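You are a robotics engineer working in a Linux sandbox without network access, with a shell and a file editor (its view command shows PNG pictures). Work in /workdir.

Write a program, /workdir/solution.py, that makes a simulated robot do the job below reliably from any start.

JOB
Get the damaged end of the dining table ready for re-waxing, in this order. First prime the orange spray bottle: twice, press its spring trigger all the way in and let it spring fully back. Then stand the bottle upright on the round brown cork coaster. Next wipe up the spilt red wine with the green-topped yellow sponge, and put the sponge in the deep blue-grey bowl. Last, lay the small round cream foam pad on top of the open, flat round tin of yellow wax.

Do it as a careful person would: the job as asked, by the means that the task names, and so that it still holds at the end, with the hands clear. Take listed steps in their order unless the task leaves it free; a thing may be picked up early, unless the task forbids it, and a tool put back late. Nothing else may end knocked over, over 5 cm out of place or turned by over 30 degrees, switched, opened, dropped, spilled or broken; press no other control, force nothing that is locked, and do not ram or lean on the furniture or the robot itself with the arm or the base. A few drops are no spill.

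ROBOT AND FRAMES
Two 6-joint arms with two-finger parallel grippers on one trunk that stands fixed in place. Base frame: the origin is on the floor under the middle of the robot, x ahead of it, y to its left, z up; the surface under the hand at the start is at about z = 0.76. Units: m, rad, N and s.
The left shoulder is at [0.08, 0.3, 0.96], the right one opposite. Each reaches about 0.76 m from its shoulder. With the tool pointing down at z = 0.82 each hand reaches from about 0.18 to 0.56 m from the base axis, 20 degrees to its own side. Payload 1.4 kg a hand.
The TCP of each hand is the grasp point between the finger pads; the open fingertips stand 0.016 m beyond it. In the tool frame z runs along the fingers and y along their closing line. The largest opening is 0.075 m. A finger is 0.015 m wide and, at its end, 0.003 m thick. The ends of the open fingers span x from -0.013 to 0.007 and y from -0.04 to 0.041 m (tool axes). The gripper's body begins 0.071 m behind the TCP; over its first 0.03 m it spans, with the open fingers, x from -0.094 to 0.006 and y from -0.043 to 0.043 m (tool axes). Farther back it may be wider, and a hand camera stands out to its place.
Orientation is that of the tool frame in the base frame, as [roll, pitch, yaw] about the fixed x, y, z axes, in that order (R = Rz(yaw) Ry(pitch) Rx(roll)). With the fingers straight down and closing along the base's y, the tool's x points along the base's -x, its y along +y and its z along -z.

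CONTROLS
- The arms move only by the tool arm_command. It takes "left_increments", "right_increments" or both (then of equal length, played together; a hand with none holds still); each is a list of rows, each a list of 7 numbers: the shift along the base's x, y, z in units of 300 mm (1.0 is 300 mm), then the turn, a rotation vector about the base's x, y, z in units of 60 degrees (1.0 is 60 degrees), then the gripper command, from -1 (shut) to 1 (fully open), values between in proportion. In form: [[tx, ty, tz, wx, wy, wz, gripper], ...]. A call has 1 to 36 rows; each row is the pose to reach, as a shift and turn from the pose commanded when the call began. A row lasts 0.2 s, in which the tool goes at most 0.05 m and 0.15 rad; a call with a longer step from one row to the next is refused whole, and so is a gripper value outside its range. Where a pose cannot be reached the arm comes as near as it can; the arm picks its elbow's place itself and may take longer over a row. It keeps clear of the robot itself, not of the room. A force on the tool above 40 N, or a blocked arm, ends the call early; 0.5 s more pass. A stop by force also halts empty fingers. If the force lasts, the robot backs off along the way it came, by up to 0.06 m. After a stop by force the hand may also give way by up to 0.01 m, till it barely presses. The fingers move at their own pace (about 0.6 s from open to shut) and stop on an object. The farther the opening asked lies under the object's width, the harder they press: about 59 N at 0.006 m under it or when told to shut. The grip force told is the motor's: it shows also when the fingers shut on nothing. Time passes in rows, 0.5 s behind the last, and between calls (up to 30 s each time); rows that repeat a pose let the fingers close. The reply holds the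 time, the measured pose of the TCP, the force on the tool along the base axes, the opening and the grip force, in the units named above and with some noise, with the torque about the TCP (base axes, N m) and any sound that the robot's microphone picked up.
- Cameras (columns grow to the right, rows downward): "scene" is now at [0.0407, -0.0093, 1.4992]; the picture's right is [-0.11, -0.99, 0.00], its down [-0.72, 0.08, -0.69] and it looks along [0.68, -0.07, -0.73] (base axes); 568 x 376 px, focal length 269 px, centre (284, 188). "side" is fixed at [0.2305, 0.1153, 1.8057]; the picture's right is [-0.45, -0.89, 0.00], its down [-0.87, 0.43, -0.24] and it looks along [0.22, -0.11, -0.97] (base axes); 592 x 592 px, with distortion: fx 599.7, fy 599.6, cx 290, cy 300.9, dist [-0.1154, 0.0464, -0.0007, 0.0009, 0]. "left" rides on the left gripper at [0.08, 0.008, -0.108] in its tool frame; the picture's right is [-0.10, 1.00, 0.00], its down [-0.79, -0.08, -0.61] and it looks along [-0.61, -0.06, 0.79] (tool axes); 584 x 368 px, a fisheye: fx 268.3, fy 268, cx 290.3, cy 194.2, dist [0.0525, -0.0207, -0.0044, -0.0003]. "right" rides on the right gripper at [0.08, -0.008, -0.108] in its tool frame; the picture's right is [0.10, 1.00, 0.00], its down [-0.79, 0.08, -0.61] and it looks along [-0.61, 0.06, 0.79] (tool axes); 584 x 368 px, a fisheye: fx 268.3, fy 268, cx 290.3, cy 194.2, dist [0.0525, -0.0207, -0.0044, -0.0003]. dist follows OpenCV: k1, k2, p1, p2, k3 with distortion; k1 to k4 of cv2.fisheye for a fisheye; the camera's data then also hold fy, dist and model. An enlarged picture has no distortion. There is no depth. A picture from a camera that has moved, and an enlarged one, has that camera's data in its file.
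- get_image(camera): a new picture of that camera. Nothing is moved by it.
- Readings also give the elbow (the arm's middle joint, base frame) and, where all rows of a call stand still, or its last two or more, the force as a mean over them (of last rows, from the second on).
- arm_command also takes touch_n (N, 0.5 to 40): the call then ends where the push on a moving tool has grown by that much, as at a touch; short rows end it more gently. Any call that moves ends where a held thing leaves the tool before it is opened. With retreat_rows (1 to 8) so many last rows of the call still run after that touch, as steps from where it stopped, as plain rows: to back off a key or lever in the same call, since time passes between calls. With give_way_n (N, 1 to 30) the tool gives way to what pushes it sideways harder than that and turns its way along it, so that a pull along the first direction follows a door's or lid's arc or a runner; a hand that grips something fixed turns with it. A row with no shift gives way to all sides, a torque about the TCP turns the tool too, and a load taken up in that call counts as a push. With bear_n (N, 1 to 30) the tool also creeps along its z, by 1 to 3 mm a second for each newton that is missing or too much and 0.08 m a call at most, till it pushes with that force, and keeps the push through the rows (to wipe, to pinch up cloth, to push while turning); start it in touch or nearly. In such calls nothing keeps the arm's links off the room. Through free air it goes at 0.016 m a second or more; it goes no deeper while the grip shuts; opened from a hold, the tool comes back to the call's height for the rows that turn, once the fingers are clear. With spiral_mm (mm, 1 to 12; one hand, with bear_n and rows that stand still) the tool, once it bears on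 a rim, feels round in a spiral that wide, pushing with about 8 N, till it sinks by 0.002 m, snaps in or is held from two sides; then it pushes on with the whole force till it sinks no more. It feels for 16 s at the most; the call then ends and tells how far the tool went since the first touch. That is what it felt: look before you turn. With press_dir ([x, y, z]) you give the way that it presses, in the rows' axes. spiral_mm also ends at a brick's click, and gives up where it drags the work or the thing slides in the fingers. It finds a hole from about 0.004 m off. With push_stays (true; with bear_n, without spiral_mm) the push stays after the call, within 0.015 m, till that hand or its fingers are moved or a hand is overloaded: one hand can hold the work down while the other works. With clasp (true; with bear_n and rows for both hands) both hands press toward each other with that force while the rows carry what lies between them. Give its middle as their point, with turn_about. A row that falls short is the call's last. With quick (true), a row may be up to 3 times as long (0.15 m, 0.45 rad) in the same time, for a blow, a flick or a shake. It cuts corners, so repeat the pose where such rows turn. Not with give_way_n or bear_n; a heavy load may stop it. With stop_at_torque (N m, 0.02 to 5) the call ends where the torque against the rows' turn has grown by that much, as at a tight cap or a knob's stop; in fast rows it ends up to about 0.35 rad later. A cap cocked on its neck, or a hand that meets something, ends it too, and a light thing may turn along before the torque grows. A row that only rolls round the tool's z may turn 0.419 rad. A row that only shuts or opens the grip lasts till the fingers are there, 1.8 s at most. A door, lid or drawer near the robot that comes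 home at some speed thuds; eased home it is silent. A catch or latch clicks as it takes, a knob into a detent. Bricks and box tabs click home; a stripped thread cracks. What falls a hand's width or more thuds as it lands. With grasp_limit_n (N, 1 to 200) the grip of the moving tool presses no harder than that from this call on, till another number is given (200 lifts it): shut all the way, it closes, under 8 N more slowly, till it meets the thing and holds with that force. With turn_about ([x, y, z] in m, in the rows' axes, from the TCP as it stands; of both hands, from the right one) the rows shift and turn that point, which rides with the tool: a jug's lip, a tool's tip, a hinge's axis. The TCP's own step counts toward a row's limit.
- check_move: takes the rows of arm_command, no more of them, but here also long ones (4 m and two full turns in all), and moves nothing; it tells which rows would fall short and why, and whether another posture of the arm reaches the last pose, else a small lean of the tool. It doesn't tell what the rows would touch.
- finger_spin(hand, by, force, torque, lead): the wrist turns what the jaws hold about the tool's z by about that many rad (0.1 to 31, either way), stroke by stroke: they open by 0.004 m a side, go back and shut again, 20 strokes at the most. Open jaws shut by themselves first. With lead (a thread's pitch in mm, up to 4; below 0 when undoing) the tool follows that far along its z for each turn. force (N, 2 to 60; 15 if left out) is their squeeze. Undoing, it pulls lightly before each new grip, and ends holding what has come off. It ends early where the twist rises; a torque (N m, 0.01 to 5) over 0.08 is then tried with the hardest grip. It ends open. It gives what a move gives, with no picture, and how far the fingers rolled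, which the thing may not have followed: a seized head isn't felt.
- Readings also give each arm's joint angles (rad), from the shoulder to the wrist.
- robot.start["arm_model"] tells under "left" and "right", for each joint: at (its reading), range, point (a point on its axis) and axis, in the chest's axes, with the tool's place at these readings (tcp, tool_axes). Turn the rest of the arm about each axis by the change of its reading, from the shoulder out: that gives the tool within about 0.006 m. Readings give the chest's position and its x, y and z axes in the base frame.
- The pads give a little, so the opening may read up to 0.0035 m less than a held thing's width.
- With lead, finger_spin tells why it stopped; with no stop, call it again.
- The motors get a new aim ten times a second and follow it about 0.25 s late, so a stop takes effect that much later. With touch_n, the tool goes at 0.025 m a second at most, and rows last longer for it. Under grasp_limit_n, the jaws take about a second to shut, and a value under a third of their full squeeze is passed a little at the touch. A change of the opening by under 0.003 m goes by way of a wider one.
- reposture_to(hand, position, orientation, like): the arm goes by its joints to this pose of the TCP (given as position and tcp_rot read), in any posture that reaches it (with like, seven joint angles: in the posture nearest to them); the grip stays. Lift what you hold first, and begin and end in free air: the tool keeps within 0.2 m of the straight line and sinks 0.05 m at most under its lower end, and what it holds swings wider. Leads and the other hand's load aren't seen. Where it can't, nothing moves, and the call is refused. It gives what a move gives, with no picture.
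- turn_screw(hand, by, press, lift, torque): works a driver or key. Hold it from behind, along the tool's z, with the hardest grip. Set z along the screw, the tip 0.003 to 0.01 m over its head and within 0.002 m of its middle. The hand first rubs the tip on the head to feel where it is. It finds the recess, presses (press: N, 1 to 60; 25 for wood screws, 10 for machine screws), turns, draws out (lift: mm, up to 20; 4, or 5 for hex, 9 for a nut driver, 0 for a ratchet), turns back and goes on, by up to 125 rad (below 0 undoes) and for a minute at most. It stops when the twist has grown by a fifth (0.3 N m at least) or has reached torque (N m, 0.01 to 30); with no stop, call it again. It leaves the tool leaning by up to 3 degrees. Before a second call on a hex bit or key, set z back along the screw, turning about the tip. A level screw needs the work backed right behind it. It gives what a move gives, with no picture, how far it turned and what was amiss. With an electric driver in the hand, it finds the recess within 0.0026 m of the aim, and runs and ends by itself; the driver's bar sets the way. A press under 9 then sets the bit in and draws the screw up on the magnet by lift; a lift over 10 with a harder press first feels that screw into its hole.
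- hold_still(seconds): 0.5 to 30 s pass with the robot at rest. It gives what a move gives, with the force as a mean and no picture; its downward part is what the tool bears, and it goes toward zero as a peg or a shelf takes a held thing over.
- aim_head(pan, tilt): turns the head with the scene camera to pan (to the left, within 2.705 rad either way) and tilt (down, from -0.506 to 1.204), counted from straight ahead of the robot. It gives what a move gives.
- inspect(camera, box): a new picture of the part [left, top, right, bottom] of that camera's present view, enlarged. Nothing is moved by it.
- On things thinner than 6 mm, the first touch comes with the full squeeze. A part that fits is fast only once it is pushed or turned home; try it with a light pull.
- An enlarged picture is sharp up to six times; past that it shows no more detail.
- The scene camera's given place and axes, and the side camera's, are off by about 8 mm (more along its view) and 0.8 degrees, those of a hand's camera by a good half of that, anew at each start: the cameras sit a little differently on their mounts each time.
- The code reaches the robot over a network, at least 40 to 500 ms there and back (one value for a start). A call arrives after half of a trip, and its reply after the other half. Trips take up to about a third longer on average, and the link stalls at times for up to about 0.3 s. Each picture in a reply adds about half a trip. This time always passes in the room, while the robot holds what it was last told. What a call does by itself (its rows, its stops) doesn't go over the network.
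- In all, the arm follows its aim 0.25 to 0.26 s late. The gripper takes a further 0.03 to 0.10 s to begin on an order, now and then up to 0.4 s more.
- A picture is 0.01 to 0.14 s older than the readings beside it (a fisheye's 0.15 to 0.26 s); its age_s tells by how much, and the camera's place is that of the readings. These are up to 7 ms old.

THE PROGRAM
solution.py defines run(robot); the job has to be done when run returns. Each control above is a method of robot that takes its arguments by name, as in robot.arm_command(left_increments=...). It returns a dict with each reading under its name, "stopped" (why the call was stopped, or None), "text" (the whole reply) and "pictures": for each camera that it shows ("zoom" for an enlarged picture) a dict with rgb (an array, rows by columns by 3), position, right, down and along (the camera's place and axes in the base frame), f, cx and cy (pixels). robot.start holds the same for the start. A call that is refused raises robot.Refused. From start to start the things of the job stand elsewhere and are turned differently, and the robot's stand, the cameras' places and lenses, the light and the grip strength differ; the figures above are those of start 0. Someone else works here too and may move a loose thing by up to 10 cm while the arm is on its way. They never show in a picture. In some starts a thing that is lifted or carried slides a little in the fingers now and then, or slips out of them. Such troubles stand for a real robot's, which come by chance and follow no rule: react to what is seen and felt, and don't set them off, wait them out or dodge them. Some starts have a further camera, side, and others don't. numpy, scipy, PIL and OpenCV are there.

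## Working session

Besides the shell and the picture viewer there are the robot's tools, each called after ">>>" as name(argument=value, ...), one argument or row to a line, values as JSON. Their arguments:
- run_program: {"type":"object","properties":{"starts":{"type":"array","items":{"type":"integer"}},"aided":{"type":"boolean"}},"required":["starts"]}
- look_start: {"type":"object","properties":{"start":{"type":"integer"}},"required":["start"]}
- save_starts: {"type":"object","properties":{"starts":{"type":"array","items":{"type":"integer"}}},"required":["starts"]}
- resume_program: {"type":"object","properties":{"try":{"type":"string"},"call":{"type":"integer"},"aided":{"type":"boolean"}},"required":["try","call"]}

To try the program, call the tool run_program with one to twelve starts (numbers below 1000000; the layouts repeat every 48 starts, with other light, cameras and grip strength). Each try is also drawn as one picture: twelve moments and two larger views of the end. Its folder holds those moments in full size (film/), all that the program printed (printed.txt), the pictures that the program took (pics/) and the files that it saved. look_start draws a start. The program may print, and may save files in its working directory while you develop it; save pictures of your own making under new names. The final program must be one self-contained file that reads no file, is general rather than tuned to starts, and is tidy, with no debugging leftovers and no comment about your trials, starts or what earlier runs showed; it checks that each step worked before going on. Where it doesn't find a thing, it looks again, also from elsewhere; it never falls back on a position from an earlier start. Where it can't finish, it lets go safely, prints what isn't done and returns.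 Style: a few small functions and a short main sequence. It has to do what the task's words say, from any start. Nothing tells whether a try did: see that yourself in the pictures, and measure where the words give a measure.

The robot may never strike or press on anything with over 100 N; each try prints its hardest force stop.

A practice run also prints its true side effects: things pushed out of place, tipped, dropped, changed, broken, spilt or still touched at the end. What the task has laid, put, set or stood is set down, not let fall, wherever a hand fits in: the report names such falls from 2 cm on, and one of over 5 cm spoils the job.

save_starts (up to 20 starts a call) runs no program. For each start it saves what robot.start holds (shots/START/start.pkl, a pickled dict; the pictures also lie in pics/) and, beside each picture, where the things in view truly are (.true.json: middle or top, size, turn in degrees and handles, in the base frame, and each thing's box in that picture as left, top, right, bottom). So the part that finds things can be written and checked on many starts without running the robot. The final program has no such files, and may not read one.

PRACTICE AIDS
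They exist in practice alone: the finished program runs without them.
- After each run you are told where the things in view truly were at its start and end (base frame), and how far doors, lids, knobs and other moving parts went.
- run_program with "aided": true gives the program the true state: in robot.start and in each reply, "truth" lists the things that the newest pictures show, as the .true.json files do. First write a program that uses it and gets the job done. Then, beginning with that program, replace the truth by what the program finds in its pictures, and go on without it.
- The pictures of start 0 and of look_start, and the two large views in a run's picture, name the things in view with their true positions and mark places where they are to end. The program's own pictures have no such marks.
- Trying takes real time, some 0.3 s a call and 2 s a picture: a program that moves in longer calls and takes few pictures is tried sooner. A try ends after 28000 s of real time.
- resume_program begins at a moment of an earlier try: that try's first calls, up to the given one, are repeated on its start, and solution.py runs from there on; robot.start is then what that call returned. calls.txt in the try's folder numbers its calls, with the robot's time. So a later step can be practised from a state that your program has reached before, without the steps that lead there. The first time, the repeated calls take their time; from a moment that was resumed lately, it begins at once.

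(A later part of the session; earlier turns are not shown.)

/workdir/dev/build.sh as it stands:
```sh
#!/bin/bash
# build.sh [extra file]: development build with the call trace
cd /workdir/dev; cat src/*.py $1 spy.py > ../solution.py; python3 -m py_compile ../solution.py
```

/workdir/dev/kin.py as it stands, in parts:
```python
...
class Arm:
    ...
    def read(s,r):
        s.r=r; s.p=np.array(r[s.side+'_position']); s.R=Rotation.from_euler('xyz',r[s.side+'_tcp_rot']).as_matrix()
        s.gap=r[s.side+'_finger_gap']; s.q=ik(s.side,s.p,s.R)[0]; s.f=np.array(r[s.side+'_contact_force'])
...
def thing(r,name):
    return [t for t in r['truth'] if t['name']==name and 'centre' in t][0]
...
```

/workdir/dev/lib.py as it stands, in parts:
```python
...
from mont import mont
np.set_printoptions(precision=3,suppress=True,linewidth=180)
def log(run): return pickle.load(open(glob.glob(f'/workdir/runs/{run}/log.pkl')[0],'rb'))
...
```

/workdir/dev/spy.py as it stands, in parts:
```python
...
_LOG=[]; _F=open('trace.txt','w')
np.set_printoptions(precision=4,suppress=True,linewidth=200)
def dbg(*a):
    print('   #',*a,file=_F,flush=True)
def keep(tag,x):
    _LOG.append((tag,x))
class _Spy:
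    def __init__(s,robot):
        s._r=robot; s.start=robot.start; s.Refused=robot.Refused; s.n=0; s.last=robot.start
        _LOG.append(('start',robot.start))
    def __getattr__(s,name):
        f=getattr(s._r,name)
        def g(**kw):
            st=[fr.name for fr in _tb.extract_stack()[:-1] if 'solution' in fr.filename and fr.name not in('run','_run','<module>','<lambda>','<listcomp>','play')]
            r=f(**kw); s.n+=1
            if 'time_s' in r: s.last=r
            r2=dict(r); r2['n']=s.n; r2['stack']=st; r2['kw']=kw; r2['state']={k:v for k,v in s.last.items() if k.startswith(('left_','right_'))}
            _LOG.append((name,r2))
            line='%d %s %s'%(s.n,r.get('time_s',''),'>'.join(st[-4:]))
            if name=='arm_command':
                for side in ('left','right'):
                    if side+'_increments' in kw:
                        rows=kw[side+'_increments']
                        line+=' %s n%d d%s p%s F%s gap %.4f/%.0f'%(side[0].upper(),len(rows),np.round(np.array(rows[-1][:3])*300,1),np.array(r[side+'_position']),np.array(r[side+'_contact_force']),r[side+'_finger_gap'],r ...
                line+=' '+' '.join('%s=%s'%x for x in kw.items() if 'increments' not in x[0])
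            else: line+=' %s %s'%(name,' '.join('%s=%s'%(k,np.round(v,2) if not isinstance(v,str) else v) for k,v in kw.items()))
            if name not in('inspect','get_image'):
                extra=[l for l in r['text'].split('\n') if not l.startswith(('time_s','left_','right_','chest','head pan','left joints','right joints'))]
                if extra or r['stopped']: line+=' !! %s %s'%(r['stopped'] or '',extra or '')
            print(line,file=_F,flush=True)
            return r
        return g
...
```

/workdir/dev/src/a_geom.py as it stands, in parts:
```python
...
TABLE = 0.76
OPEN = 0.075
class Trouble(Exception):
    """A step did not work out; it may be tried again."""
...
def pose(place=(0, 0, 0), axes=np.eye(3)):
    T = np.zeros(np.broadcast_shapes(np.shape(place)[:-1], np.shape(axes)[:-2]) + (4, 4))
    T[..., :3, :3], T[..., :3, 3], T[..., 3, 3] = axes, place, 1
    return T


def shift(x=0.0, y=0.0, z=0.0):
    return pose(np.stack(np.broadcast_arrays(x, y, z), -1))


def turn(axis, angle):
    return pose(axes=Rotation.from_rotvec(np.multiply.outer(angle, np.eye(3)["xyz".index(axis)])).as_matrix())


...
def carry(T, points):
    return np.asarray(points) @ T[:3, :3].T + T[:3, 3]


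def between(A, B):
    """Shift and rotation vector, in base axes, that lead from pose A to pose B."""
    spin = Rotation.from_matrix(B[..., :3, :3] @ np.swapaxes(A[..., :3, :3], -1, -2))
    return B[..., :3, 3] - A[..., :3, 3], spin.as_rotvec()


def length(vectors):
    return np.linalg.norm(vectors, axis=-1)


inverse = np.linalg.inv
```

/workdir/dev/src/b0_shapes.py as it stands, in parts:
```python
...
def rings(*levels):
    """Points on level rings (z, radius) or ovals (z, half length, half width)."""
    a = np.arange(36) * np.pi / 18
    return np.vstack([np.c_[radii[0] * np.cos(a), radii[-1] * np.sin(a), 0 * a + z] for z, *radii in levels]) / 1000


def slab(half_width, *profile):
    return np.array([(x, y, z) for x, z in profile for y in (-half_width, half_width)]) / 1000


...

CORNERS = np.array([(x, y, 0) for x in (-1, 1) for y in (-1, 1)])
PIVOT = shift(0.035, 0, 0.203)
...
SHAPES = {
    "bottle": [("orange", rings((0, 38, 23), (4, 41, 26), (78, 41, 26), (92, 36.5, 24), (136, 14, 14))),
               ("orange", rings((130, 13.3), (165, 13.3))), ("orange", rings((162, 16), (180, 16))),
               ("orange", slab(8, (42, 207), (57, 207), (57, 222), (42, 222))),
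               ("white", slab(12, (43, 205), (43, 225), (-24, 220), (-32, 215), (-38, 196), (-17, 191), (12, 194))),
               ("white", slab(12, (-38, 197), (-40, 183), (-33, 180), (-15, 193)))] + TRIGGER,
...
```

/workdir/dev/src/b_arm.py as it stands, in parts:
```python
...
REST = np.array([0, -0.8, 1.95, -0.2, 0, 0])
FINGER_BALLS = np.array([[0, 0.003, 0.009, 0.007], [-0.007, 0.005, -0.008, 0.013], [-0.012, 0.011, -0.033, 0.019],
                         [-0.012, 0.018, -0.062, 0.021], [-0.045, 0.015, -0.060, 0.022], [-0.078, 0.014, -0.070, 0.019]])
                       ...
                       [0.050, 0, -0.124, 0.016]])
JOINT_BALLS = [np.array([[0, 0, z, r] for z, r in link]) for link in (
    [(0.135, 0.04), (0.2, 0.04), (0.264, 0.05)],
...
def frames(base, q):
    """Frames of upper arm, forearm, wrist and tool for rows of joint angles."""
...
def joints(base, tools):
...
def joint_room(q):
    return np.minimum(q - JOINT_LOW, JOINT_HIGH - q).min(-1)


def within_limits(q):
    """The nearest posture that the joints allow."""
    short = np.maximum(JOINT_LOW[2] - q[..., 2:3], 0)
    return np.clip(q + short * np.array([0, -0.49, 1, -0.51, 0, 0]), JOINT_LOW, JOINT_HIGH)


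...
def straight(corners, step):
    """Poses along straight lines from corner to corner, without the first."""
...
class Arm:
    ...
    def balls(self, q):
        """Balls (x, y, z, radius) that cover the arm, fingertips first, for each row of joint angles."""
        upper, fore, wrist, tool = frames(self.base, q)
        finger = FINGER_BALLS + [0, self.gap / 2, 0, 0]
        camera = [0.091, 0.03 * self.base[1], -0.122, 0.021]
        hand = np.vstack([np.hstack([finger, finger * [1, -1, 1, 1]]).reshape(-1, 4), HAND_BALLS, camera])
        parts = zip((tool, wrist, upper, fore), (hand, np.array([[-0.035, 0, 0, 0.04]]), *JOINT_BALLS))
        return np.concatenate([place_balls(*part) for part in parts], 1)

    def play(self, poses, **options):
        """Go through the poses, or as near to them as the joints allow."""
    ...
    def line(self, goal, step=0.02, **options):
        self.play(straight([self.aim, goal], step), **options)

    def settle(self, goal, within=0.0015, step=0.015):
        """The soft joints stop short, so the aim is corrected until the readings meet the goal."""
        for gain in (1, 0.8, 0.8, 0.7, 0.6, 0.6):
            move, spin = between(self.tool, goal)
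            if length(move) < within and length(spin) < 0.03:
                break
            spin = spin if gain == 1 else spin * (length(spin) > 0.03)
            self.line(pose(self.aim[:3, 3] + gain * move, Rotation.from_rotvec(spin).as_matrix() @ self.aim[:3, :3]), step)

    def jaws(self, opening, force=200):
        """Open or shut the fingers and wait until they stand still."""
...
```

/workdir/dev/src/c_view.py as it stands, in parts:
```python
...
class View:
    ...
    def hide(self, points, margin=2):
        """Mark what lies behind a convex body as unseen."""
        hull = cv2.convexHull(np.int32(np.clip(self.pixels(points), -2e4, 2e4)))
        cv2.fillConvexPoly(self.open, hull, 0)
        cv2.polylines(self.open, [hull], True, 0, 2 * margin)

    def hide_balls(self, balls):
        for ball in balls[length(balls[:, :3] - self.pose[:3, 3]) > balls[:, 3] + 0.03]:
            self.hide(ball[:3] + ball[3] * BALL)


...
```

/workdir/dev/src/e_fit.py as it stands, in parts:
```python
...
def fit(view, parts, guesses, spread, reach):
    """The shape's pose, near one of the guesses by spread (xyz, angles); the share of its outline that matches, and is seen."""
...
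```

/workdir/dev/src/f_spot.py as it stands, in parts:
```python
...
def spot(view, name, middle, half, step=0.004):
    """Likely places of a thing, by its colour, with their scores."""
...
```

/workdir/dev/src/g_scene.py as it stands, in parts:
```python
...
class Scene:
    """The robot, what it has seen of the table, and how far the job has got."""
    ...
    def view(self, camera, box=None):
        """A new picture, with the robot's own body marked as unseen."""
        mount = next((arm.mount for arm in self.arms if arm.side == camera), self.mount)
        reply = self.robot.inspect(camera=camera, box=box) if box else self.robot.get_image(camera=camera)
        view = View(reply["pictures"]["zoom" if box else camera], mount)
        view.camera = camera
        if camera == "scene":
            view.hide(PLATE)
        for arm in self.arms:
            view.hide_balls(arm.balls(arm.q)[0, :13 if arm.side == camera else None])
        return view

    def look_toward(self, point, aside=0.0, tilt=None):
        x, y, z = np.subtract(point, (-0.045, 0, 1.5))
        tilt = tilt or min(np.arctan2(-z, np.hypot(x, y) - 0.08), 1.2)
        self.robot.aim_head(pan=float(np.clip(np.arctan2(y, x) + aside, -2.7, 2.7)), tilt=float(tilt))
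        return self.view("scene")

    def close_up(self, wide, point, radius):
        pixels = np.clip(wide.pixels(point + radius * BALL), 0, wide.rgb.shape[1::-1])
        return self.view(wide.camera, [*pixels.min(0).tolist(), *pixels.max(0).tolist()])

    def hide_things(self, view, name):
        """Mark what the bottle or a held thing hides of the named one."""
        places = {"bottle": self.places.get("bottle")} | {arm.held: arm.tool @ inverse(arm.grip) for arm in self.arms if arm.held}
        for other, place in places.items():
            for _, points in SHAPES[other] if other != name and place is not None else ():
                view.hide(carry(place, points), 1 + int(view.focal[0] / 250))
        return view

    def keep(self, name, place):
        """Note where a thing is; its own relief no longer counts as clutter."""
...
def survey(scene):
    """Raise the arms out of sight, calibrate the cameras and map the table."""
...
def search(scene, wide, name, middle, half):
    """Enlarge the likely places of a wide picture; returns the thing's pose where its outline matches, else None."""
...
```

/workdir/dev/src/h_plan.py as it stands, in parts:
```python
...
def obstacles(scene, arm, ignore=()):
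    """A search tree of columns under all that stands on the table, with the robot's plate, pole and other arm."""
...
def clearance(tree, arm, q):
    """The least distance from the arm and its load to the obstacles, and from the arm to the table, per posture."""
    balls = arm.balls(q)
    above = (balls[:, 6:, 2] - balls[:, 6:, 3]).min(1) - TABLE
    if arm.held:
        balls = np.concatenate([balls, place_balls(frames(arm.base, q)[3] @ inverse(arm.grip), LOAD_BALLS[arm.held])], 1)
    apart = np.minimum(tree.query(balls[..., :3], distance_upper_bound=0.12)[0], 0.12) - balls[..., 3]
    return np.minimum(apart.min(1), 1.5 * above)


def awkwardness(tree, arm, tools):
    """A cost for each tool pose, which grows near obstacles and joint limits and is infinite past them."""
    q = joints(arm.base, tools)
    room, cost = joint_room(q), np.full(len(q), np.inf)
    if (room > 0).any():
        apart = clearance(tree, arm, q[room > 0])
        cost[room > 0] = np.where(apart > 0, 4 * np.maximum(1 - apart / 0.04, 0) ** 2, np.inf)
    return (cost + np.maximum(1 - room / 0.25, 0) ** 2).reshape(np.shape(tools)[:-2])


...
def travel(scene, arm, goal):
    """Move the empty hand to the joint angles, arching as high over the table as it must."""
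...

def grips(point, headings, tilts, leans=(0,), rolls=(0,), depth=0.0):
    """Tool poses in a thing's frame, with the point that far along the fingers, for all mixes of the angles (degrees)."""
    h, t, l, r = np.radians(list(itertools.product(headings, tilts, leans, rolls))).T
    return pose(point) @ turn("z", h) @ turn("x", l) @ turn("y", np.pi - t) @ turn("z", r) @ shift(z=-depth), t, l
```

View /workdir/dev/m.png

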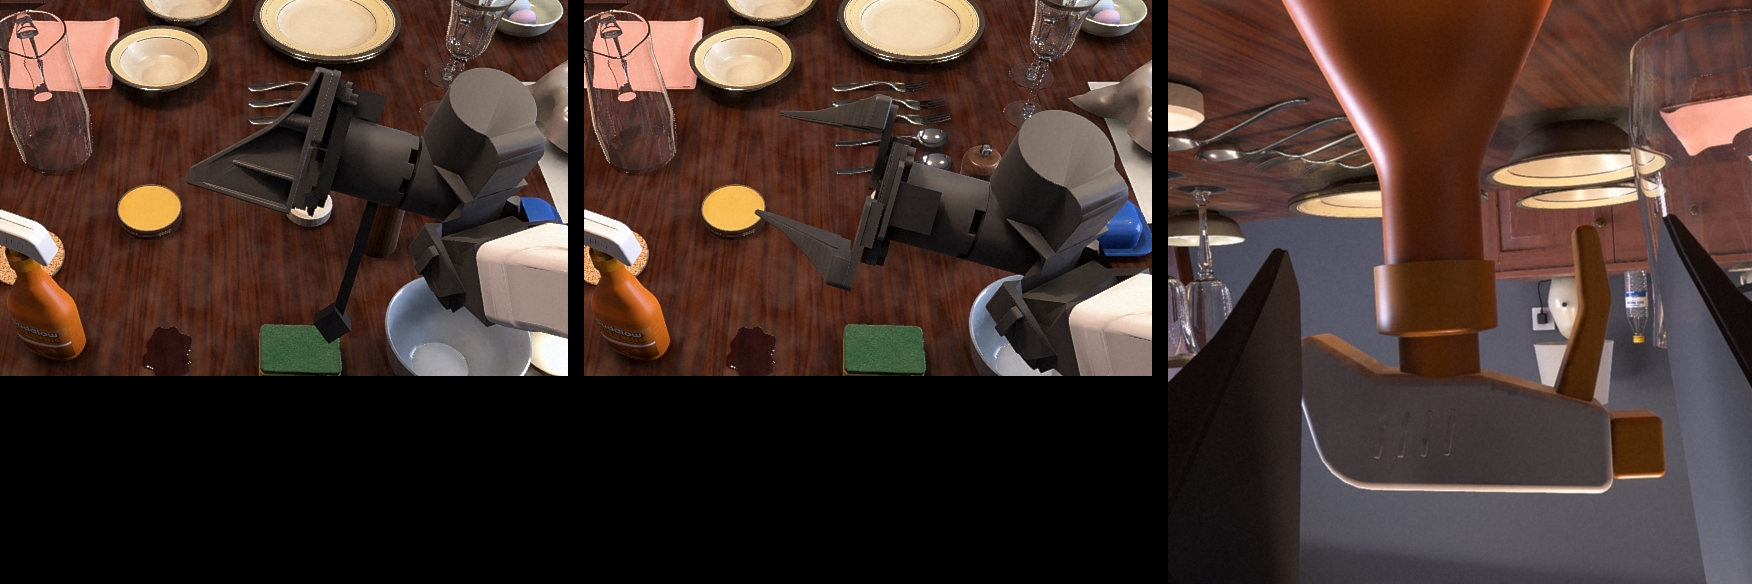

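```bash
cd /workdir/dev; python3 - <<'E'
s=open('src/b_arm.py').read()
a=s.index('FINGER_BALLS = '); b=s.index('JOINT_BALLS = ')
s=s[:a]+'''FINGER_BALLS = np.array([(0, -1, 11, 5), (1, 0, -2, 5), (-13, 0, -2, 5), (0, 4, -20, 6), (-15, 4, -20, 6), (-30, 4, -20, 6),
                         (-3, 9, -38, 9), (-22, 9, -38, 9), (-43, 7, -38, 9), (-5, 12, -55, 12), (-25, 12, -57, 12),
                         (-45, 12, -59, 12), (-68, 10, -62, 12)]) / 1000
HAND_BALLS = np.array([(x, y, -82, 17) for x in (-8, -44, -80) for y in (-28, 0, 28)] + [
    (-44, 0, -115, 36), (-44, 0, -160, 40), (15, 0, -124, 12), (40, 0, -124, 12), (65, 0, -124, 12)]) / 1000
'''+s[b:]
s=s.replace("-0.122, 0.021]","-0.122, 0.016]")
open('src/b_arm.py','w').write(s)
s=open('src/g_scene.py').read()
s=s.replace('''        for arm in self.arms:
            view.hide_balls(arm.balls(arm.q)[0, :13 if arm.side == camera else None])
''','''        for arm in self.arms:
            for body in hand_bodies(arm.gap):
                view.hide(carry(arm.tool, body), 3)
            if arm.side != camera:
                view.hide_balls(arm.balls(arm.q)[0] + [0, 0, 0, 0.006])
''')
s+='''

def find(scene, name):
    """Where the thing is now. If it is not seen at once, look again: with the head turned, then from each hand."""
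    last = scene.places.get(name)
    middle = scene.middle if last is None else last[:3, 3]
    for aside, half in ((0, 0.7 if last is None else 0.25), (0.5, 0.7), (-0.5, 0.7)):
        if search(scene, scene.look_toward(middle, aside), name, middle, half) is not None:
            return scene.places[name]
    for arm in scene.arms:
        if not arm.held:
            travel(scene, arm, np.r_[np.arctan2(*(middle - arm.base)[1::-1]), OVERLOOK])
            place = search(scene, scene.view(arm.side), name, middle, 0.5)
            travel(scene, arm, REST)
            if place is not None:
                return place
    raise Trouble(f"the {name} was not found")


def track(scene, arm, name, place, point):
    """The thing's pose as the hand's camera sees it, set upright about one of its points."""
    arm.play([arm.aim])
    view = scene.view(arm.side)
    spread = [0.015, 0.015, 0.006, 0.04, 0.04, 0.15 if name in ("bottle", "sponge") else 0.001]
    seen, match, share = fit(view, SHAPES[name], [place], spread, 0.025)
    dbg("track", name, between(place, seen), carry(seen, point) - carry(place, point), match, share)
    keep("track", (name, arm.side, place, seen, view.open))
    if match < 0.4:
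        raise Trouble(f"the {name} is not where it was")
    return pose(carry(seen, point)) @ turn("z", np.arctan2(seen[1, 0], seen[0, 0])) @ pose(-point)
'''
s=s.replace("PLATE = ","OVERLOOK = [-0.35, 1.55, 1.45, 0, 0]\nPLATE = ",1)
open('src/g_scene.py','w').write(s)
s=open('src/b0_shapes.py').read()
s=s.replace('CORNERS =','''def hand_bodies(gap):
    """Convex bodies that cover the fingers and their rail."""
    finger = np.array([(x, 500 * gap + y, z) for z, far, thick in ((17, -6, 3), (-54, -66, 24), (-66, -80, 24))
                       for x in (7, far) for y in (-0.5, thick)]) / 1000
    return finger, finger * (1, -1, 1), slab(max(45, 500 * gap + 24), (7, -59), (7, -100), (-94, -59), (-94, -100))


CORNERS =''',1)
s=s.replace('BLOBS = ','''LOAD_BALLS = {"bottle": np.array([(x, 0, z, 27) for x in (-15, 15) for z in (20, 65)] + [(0, 0, 120, 25), (30, 0, 200, 27), (-15, 0, 200, 27)]) / 1000,
              "sponge": np.array([(x, y, 16, 17) for x in (-31, 0, 31) for y in (-16, 16)]) / 1000,
              "pad": np.c_[rings((12, 21))[::6], [0.013] * 6]}
BLOBS = ''')
open('src/b0_shapes.py','w').write(s)
s=open('src/h_plan.py').read()
s=s.replace("balls[:, 6:, 2] - balls[:, 6:, 3]","balls[:, 12:, 2] - balls[:, 12:, 3]")
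s=s.replace("np.where(apart > 0, 4 * np.maximum(1 - apart / 0.04, 0) ** 2, np.inf)","np.where(apart > -0.01, 5 * np.maximum(1 - apart / 0.04, 0) ** 3, np.inf)")
s=s[:s.index('def grips')]+'''def lean(heading, tilt, side=0):
    """Tool axes that point along a heading, tilted up from straight down and leant to the side (degrees)."""
    return turn("z", np.radians(heading)) @ turn("x", np.radians(side)) @ turn("y", np.radians(180 - tilt))


def options(rows):
    """Columns of rows: (tool pose in the thing's frame, that pose once the jaws have squared the thing, cost)."""
    return tuple(map(np.array, zip(*rows)))


def pinch(heading, tilt, camera_up):
    """The fingers reach past collar and trigger from the side, with their upper edge just under the spray head."""
    axes = lean(0, tilt) @ turn("z", np.pi * camera_up)
    corner, slope = (0.0065, 90 - tilt) if camera_up else (-0.005, 130 - tilt)
    height = 0.178 - 0.0265 * np.tan(np.radians(slope))
    tool = shift(x=0.0165) @ turn("z", np.radians(heading)) @ shift(0.014, 0, height) @ axes @ shift(-corner, 0, -0.016)
    return tool, tool, max(0, slope - 35) ** 2 / 150


TIP = shift(z=-0.016)
PINCHES = options(pinch(heading, tilt, up) for heading in (90, -90)
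                  for up, tilts in ((False, (80, 85, 90, 95)), (True, (45, 52, 60, 70, 80))) for tilt in tilts)
GRIPS = {
    "bottle": options((tool, tool, abs(tilt - 40) / 100) for heading in (0, 180) for tilt in range(-10, 91, 10)
                      for tool in [shift(z=0.207) @ lean(heading, tilt)]),
    "sponge": options((shift(z=0.012 + abs(side) / 3000) @ lean(heading, tilt, side) @ TIP, shift(z=0.012) @ lean(heading, tilt) @ TIP,
                       (side / 14) ** 2 + (tilt / 60) ** 2)
                      for heading in (0, 180) for tilt in range(-20, 50, 10) for side in range(-24, 25, 8)),
    "pad": options((tool, tool, (tilt / 60) ** 2 + (short / 0.008) ** 2) for heading in range(0, 360, 10)
                   for tilt, short in ((10, 0), (25, 0), (37, 0), (45, 0), (50, 0), (50, 0.007), (52, 0.014))
                   for tool in [turn("z", np.radians(heading)) @ shift(tilt / 1e4 - short, 0, 0.009) @ lean(0, tilt) @ TIP]),
}
STAND_OFF = shift(z=-0.05)


def resting(place, headings=24, slack=False):
    """Poses in which a thing may come to rest at a place, and their costs. With slack it may lie a little short and aslant."""
    spins = turn("z", np.arange(headings) * 2 * np.pi / headings)
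    rows = [(pose(place) @ spin, 0) for spin in spins]
    for y in (0.3, -0.3) if slack else ():
        outward = turn("z", np.arctan2(place[1] - y, place[0] - 0.06))
        rows += [(pose(place) @ outward @ shift(-short, 0, 0.003) @ turn("y", -0.12) @ spin, 0.5 + (short / 0.008) ** 2)
                 for short in (0, 0.007, 0.014) for spin in spins]
    return options(rows)


def grip_costs(scene, arm, name, places, grips, goals):
    """Cost of each grip (columns) on the thing at each place (rows), with that of bringing it to each of the goals."""
    tree = obstacles(scene, arm, [name, "coaster"] + ["tin"] * (name == "pad"))
    tools, squared, cost = grips
    for poses, extra in goals:
        cost = cost + (awkwardness(tree, arm, poses[:, None] @ squared) + extra[:, None]).min(0)
    tools, tree = places[:, None] @ tools, obstacles(scene, arm, [name])
    return cost + awkwardness(tree, arm, tools) + 0.5 * awkwardness(tree, arm, tools @ STAND_OFF)


def free_places(scene, name):
    """Poses on the bare table among the things of the job."""
    known = np.array([place[:3, 3] for place in scene.places.values()])
    points = np.vstack([np.linspace(a, b, 7) for a, b in itertools.combinations(known, 2)])
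    points = np.vstack([scene.places[name][:3, 3], points[np.unique(np.round(points[:, :2] / 0.05), axis=0, return_index=True)[1]]])
    points[:, 2] = TABLE
    room = obstacles(scene, scene.arms[0], [name]).query(points)[0]
    room = np.minimum(room, cKDTree(scene.spill).query(points)[0])
    return np.concatenate([resting(point, 1 if name == "pad" else 12)[0] for point in points[room >= min(0.075, room.max())]])
'''
open('src/h_plan.py','w').write(s)
E
cat > src/i_handle.py <<'E'


# ---------------------------------------------------------------- handling

def reach_for(scene, name, grips, goals=(), may_move=True):
    """Bring an open hand round a thing. Where no hand could do the work from there, the thing is first set down elsewhere."""
    costs = lambda places, *work: np.array([grip_costs(scene, arm, name, places, *work) for arm in scene.arms])
    place = find(scene, name)
    direct = costs(place[None], grips, goals)[:, 0]
    dbg("direct", direct.min(1))
    if may_move and direct.min() > DETOUR:
        places = free_places(scene, name)
        moving = (costs(place[None], GRIPS[name], ()) + costs(places, (GRIPS[name][1], None, 0), ())).min((0, 2))
        move, spin = between(place, places)
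        total = moving + costs(places, grips, goals).min((0, 2)) + 2 * length(move) + 0.2 * length(spin) * (name != "pad")
        dbg("relay", total.min(), places[total.argmin()][:3, 3])
        if total.min() + DETOUR < direct.min():
            goal = resting(places[total.argmin(), :3, 3]) if name == "pad" else options([(places[total.argmin()], 0)])
            arm = pick_up(scene, name, [goal], may_move=False)
            set_down(scene, arm, bring(scene, arm, goal))
            return reach_for(scene, name, grips, goals, may_move=False)
    if direct.min() == np.inf:
        raise Trouble(f"no hand reaches the {name} and where it must go")
    which, k = np.unravel_index(direct.argmin(), direct.shape)
    arm, grip = scene.arms[which], grips[0][k]
    dbg("grip", name, arm.side, k, joints(arm.base, place @ grip))
    travel(scene, arm, joints(arm.base, place @ grip @ STAND_OFF)[0])
    arm.settle(place @ grip @ STAND_OFF, 0.006)
    place = track(scene, arm, name, place, grip[:3, 3])
    arm.settle(place @ grip @ shift(z=-0.035))
    place = track(scene, arm, name, place, grip[:3, 3])
    arm.settle(place @ grip, 0.002, 0.008)
    scene.places[name], arm.grip = place, grips[1][k]
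    return arm


DETOUR = 2.5
HOLDS = {"bottle": (50, 0.018, 0.031), "sponge": (12, 0.02, 0.068), "pad": (8, 0.02, 0.068)}


def check_hold(arm):
    if not HOLDS[arm.held][1] < arm.gap < HOLDS[arm.held][2]:
        raise Trouble(f"the {arm.held} is not held well")


def pick_up(scene, name, goals, may_move=True):
    arm = reach_for(scene, name, GRIPS[name], goals, may_move)
    arm.jaws(0, HOLDS[name][0])
    arm.held = name
    check_hold(arm)
    peek(scene, arm)
    arm.settle(shift(z=0.016) @ scene.places[name] @ arm.grip, 0.005, 0.01)
    check_hold(arm)
    return arm


def bring(scene, arm, goal, hover=0.014):
    """Carry the held thing, level and as low as is safe, to just over one of the goal's poses; returns the tool's pose for that one."""
    tree = obstacles(scene, arm, ["coaster"])
    tools = goal[0] @ arm.grip
    ends = awkwardness(obstacles(scene, arm, ["coaster"] + ["tin"] * (arm.held == "pad")), arm, tools)
    ends += goal[1] + 0.3 * length(between(arm.tool, tools)[1])
    routes = []
    for k, rise in itertools.product(np.argsort(ends)[:5], (0, 0.02, 0.04, 0.07, 0.11, 0.16, 0.26)):
        z = max(arm.tool[2, 3], tools[k, 2, 3] + hover) + rise
        corners = [arm.tool, shift(z=z - arm.tool[2, 3]) @ arm.tool, shift(z=z - tools[k, 2, 3]) @ tools[k], shift(z=hover) @ tools[k]]
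        path = straight(corners, 0.012 if arm.held == "bottle" else 0.02)
        q = joints(arm.base, path)
        tight = np.maximum(1 - clearance(tree, arm, within_limits(q)) / 0.025, 0)
        routes.append((ends[k] + 20 * rise + (tight ** 3).sum() - 10 * np.minimum(joint_room(q), 0).sum(), path, tools[k]))
    cost, path, tool = min(routes, key=lambda route: route[0])
    dbg("bring", cost, path[:, 2, 3].max(), joints(arm.base, tool))
    if cost == np.inf:
        raise Trouble(f"the {arm.held} cannot be brought to its place with this grip")
    arm.follow(path)
    check_hold(arm)
    return tool


def set_down(scene, arm, tool):
    """Lower the held thing until the arm no longer bears it, let go and withdraw."""
    arm.settle(shift(z=0.008) @ tool, 0.003, 0.01)
    check_hold(arm)
    peek(scene, arm)
    arm.line(shift(z=-0.002) @ tool, 0.006)
    peek(scene, arm)
    scene.places[arm.held], arm.held = tool @ inverse(arm.grip), None
    withdraw(scene, arm)


def withdraw(scene, arm):
    arm.jaws(OPEN)
    arm.line(arm.aim @ shift(z=-0.05), 0.012)
    travel(scene, arm, REST)
E
cat > src/j_steps.py <<'E'


# ---------------------------------------------------------------- the job

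def prime_bottle(scene):
    arm = reach_for(scene, "bottle", PINCHES)
    while scene.presses < 2:
        arm.heard = ""
        arm.jaws(0, 17)
        peek(scene, arm)
        pressed = 0.04 < arm.gap < 0.056
        dbg("press", arm.gap, "click" in arm.heard)
        arm.jaws(OPEN)
        scene.presses += pressed
        scene.places["bottle"] = track(scene, arm, "bottle", scene.places["bottle"], arm.grip[:3, 3])
        arm.settle(scene.places["bottle"] @ arm.grip, 0.002, 0.008)
        if not pressed:
            raise Trouble("the trigger did not go all the way in")
    withdraw(scene, arm)


def put_on(scene, name, target, height):
    goal = lambda: resting(np.r_[scene.places[target][:2, 3], TABLE + height], slack=name == "pad")
    find(scene, target)
    arm = pick_up(scene, name, [goal()])
    set_down(scene, arm, bring(scene, arm, goal()))


def find_spill(scene):
    wide = scene.hide_things(scene.look_toward(scene.middle), "spill")
    point = spot(wide, "spill", scene.middle, 0.5)[0][1]
    scene.close_up(wide, point, 0.12)
    scene.spill = point[None]


def wipe(scene):
    find_spill(scene)
    centre = scene.spill.mean(0)
    bowl = resting(np.r_[find(scene, "bowl")[:2, 3], TABLE + 0.018])
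    arm = pick_up(scene, "sponge", [resting(centre), bowl])
    for way in ([(0, 0)], [(0, 0.04)], [(0, -0.04), (0, 0.04)], [(0.03, 0), (-0.03, 0)] * 2):
        tool = bring(scene, arm, resting(centre))
        arm.settle(shift(z=0.008) @ tool, 0.003, 0.01)
        arm.play(straight([arm.aim] + [shift(x, y, -0.004) @ tool for x, y in [(0, 0)] + way], 0.01))
        peek(scene, arm)
        arm.line(shift(z=0.05) @ arm.aim)
        arm.line(shift(-0.06, np.sign(arm.base[1]) * 0.08, 0.08) @ tool)
        scene.close_up(scene.look_toward(centre), centre, 0.12)
    set_down(scene, arm, bring(scene, arm, bowl, 0.09))


def run(robot):
    scene = Scene(robot)
    survey(scene)
    find_spill(scene)
    for step in (prime_bottle, lambda s: put_on(s, "bottle", "coaster", 0.006), wipe, lambda s: put_on(s, "pad", "tin", 0.021)):
        try:
            step(scene)
        except Trouble as trouble:
            print(trouble)
            for arm in scene.arms:
                if length(arm.q - REST) > 0.5:
                    arm.held = None
                    withdraw(scene, arm)
    scene.close_up(scene.look_toward(scene.middle), scene.middle, 0.3)
E
python3 - <<'E'
s=open('src/b_arm.py').read()
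s=s.replace('''    def settle(''','''    def follow(self, path):
        """Go along a path that begins at the tool, with the aim leading it by as much as it does now."""
        lead = joints(self.base, self.aim)[0] - self.q
        self.play(frames(self.base, within_limits(joints(self.base, path)) + lead)[3])

    def settle(''')
open('src/b_arm.py','w').write(s)
s=open('spy.py').read()
s=s.replace('class _Spy:','''def peek(scene,arm):
    scene.robot.get_image(camera=arm.side)
_SHORT={'small spray bottle':'bot','small spray bottle trigger':'trig','sponge':'spo','slop bowl':'bowl','round foam wax pad':'pad','furniture wax tin':'tin','coaster':'coa'}
_SEEN={}
def _truth(r):
    for t in r.get('truth',[]):
        n=_SHORT.get(t['name'],t['name'])
        x=[t['now']] if 'now' in t else [t.get('centre',t.get('top')),t.get('yaw'),t.get('tilt'),t.get('top_z')]
        x=[a for a in x if a is not None]; k=(n,'top' in t)
        if _SEEN.get(k,x)!=x: print('      T',n,*x,file=_F)
        _SEEN[k]=x
class _Spy:''')
s=s.replace("            print(line,file=_F,flush=True)\n","            print(line,file=_F,flush=True); _truth(r)\n")
s=s.replace("precision=4","precision=3")
s=s.replace("def dbg(*a):\n","def dbg(*a):\n    a=[round(float(x),3) if isinstance(x,(float,np.floating)) else x for x in a]\n")
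s=s.replace("st[-4:]","st[-3:]")
open('spy.py','w').write(s)
E
./build.sh
```

```text
(no output)
```

>>> run_program(
  starts=[46],
  aided=true,
)

```text
start 46: the program ran to its end; ended at 333 s after 194 calls; force stops 0; side effects: spray tipped; spray was dropped, not set down; sponge was laid on the spill, not wiped over it; picture: runs/009_start46/film.png
truly, at the start (base frame, m): small spray bottle trigger middle [0.414, 0.234, 0.94], turned to -0.0 degrees (shut 0.0, open 20.0); small spray bottle middle [0.435, 0.212, 0.872], turned -46.0 degrees; coaster top [0.557, 0.22, 0.766], turned -176.0 degrees; sponge middle [0.398, -0.11, 0.776]; slop bowl middle [0.322, -0.281, 0.803], turned -92.0 degrees; round foam wax pad middle [0.547, -0.143, 0.772]; furniture wax tin middle [0.552, 0.047, 0.771], turned 23.0 degrees; pepper mill middle [0.545, -0.27, 0.85], turned -180.0 degrees; wax tin lid middle [0.38, -0.47, 0.764], turned 180.0 degrees; salt shaker middle [0.605, -0.29, 0.804], turned -180.0 degrees; butter dish lid middle [0.565, -0.45, 0.796], turned -90.0 degrees; butter dish middle [0.565, -0.45, 0.768], turned -90.0 degrees; coaster middle [0.557, 0.22, 0.763], turned -176.0 degrees; soup spoon middle [0.69, -0.19, 0.769], turned -88.0 degrees; remote off button middle [0.7, -0.408, 0.77], slid to -0.0 (shut 0.0, open 0.002); remote dim button middle [0.7, -0.431, 0.77], slid to -0.0 (shut 0.0, open 0.002)
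truly, at the end (base frame, m): small spray bottle trigger middle [0.347, -0.032, 0.776], turned to -0.0 degrees (shut 0.0, open 20.0); small spray bottle middle [0.354, 0.042, 0.782], turned 18.0 degrees; coaster top [0.557, 0.22, 0.766], turned -176.0 degrees; sponge middle [0.326, -0.281, 0.796]; slop bowl middle [0.322, -0.281, 0.803], turned -92.0 degrees; round foam wax pad middle [0.543, -0.141, 0.772]; furniture wax tin middle [0.552, 0.047, 0.771], turned 23.0 degrees
truly, parts that move: small spray bottle trigger turns from 0 (shut) to 20 (open) degrees: -0 at the start, -0 to -0 on the way, -0 at the end; remote off button slides from 0 (shut) to 2 (open) mm: -0 at the start, -0 to -0 on the way, -0 at the end; remote dim button slides from 0 (shut) to 2 (open) mm: -0 at the start, -0 to -0 on the way, -0 at the end
the bottle was not found
the bottle was not found
the pad is not held well
```

```bash
cd /workdir/runs/009_start46; cut -c1-190 trace.txt | grep -v "inspect\|aim_head" | head -60
```

```text
1 5.8 survey L n25 d[  4.8   1.9 517.8] p[0.311 0.299 1.403] F[-0.4 -0.2  1.2] gap 0.0750/0  !!  ['heard: thud, thud']
2 7.1 survey>jaws L n2 d[-0.  0.  0.] p[0.311 0.299 1.403] F[0.6 0.6 2.4] gap 0.0750/0 grasp_limit_n=200
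3 8.6 survey>calibrate_hand L n3 d[0. 0. 0.] p[0.311 0.299 1.403] F[0.  1.5 2.9] gap 0.0750/0 
4  survey>calibrate_hand get_image camera=left
   # fingers left [-0.012 -0.001  0.011] 0.897
5 16.5 survey R n30 d[-86.8   1.9 518.2] p[ 0.311 -0.299  1.401] F[ 0.3 -0.9  1.4] gap 0.0750/0 
6 17.8 survey>jaws R n2 d[-0.  0.  0.] p[ 0.31  -0.299  1.401] F[ 0.2 -0.9  1.6] gap 0.0750/0 grasp_limit_n=200
7 19.3 survey>calibrate_hand R n3 d[0. 0. 0.] p[ 0.311 -0.299  1.401] F[1.  0.1 1.7] gap 0.0750/0 
8  survey>calibrate_hand get_image camera=right
   # fingers right [ 0.005 -0.001  0.002] 0.942
10  survey>look_toward>view get_image camera=scene
12  survey>look_toward>view get_image camera=scene
14  survey>look_toward>view get_image camera=scene
16  survey>look_toward>view get_image camera=scene
18  survey>look_toward>view get_image camera=scene
20  survey>look_toward>view get_image camera=scene
22  survey>look_toward>view get_image camera=scene
24  survey>look_toward>view get_image camera=scene
   # search bottle [0.274 0.074 0.84 ] 0.258 [0.277 0.072 0.76 ] 0.212 1.0
   # search bottle [ 0.338 -0.02   0.84 ] 0.256 [ 0.306 -0.023  0.76 ] 0.197 1.0
   # search bottle [ 0.51  -0.241  0.84 ] 0.124 [ 0.497 -0.257  0.76 ] 0.128 1.0
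   # search bottle [ 0.849 -0.285  0.84 ] 0.1 [ 0.811 -0.244  0.76 ] 0.126 1.0
   # search bottle [ 0.844 -0.29   0.84 ] 0.1 [ 0.812 -0.243  0.76 ] 0.128 1.0
   # search sponge [ 0.398 -0.109  0.79 ] 0.972 [ 0.399 -0.11   0.761] 0.86 1.0
   # search tin [0.552 0.047 0.781] 1.0 [0.548 0.047 0.764] 0.838 1.0
   # search coaster [0.558 0.218 0.766] 1.0 [0.554 0.219 0.763] 0.94 1.0
   # search pad [ 0.546 -0.145  0.782] 1.0 [ 0.547 -0.142  0.761] 0.683 1.0
   # search bowl [ 0.328 -0.287  0.83 ] 0.954 [ 0.323 -0.281  0.76 ] 0.758 1.0
36  find_spill>look_toward>view get_image camera=scene
39  find>look_toward>view get_image camera=scene
   # search bottle [0.274 0.074 0.84 ] 0.274 [0.277 0.072 0.76 ] 0.22 1.0
   # search bottle [ 0.338 -0.021  0.84 ] 0.238 [ 0.306 -0.023  0.76 ] 0.208 1.0
   # search bottle [ 0.509 -0.238  0.84 ] 0.126 [ 0.502 -0.28   0.76 ] 0.141 1.0
   # search bottle [ 0.296 -0.098  0.84 ] 0.116 [ 0.304 -0.088  0.76 ] 0.271 1.0
45  find>look_toward>view get_image camera=scene
   # search bottle [0.29  0.106 0.84 ] 0.278 [0.271 0.086 0.76 ] 0.248 1.0
   # search bottle [0.276 0.078 0.84 ] 0.275 [0.271 0.086 0.76 ] 0.249 1.0
   # search bottle [ 0.338 -0.018  0.84 ] 0.253 [0.302 0.007 0.76 ] 0.19 1.0
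   # search bottle [ 0.518 -0.24   0.84 ] 0.195 [ 0.493 -0.249  0.76 ] 0.131 1.0
51  find>look_toward>view get_image camera=scene
   # search bottle [0.277 0.071 0.84 ] 0.303 [0.275 0.065 0.76 ] 0.233 1.0
   # search bottle [ 0.336 -0.024  0.84 ] 0.269 [ 0.305 -0.036  0.76 ] 0.224 1.0
   # search bottle [ 0.849 -0.175  0.84 ] 0.113 [ 0.833 -0.141  0.76 ] 0.109 1.0
   # travel 0 0.065
55 84.1 reach_for>find>travel L n24 d[ -62.7  -95.  -282.8] p[0.248 0.205 1.119] F[-1.2  0.5 -3.2] gap 0.0750/0 
56  reach_for>find>view get_image camera=left
   # search bottle [0.304 0.158 0.84 ] 0.388 [0.291 0.19  0.749] 0.205 1.0
   # search bottle [0.28  0.162 0.84 ] 0.377 [0.264 0.153 0.746] 0.169 1.0
   # search bottle [ 0.478 -0.152  0.84 ] 0.197 [ 0.475 -0.155  0.762] 0.092 0.621
   # search bottle [0.308 0.05  0.84 ] 0.112 [0.299 0.056 0.75 ] 0.209 1.0
   # search bottle [0.348 0.042 0.84 ] 0.104 [0.349 0.078 0.746] 0.219 1.0
   # travel 0 0.065
62 96.6 reach_for>find>travel L n24 d[ 62.7  95.  282.8] p[0.312 0.3   1.404] F[-0.3  0.5  1.6] gap 0.0750/0 
   # travel 0 0.065
63 102.7 reach_for>find>travel R n25 d[ -78.7  121.6 -282.8] p[ 0.234 -0.179  1.117] F[-0.6 -2.3 -3.4] gap 0.0750/0 
64  reach_for>find>view get_image camera=right
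   # search bottle [0.325 0.027 0.84 ] 0.41 [0.367 0.007 0.753] 0.119 0.941
   # travel 0 0.065
66 110.6 reach_for>find>travel R n25 d[  78.7 -121.6  282.8] p[ 0.311 -0.298  1.404] F[0.8 2.3 0.8] gap 0.0750/0 
68  find>look_toward>view get_image camera=scene
```

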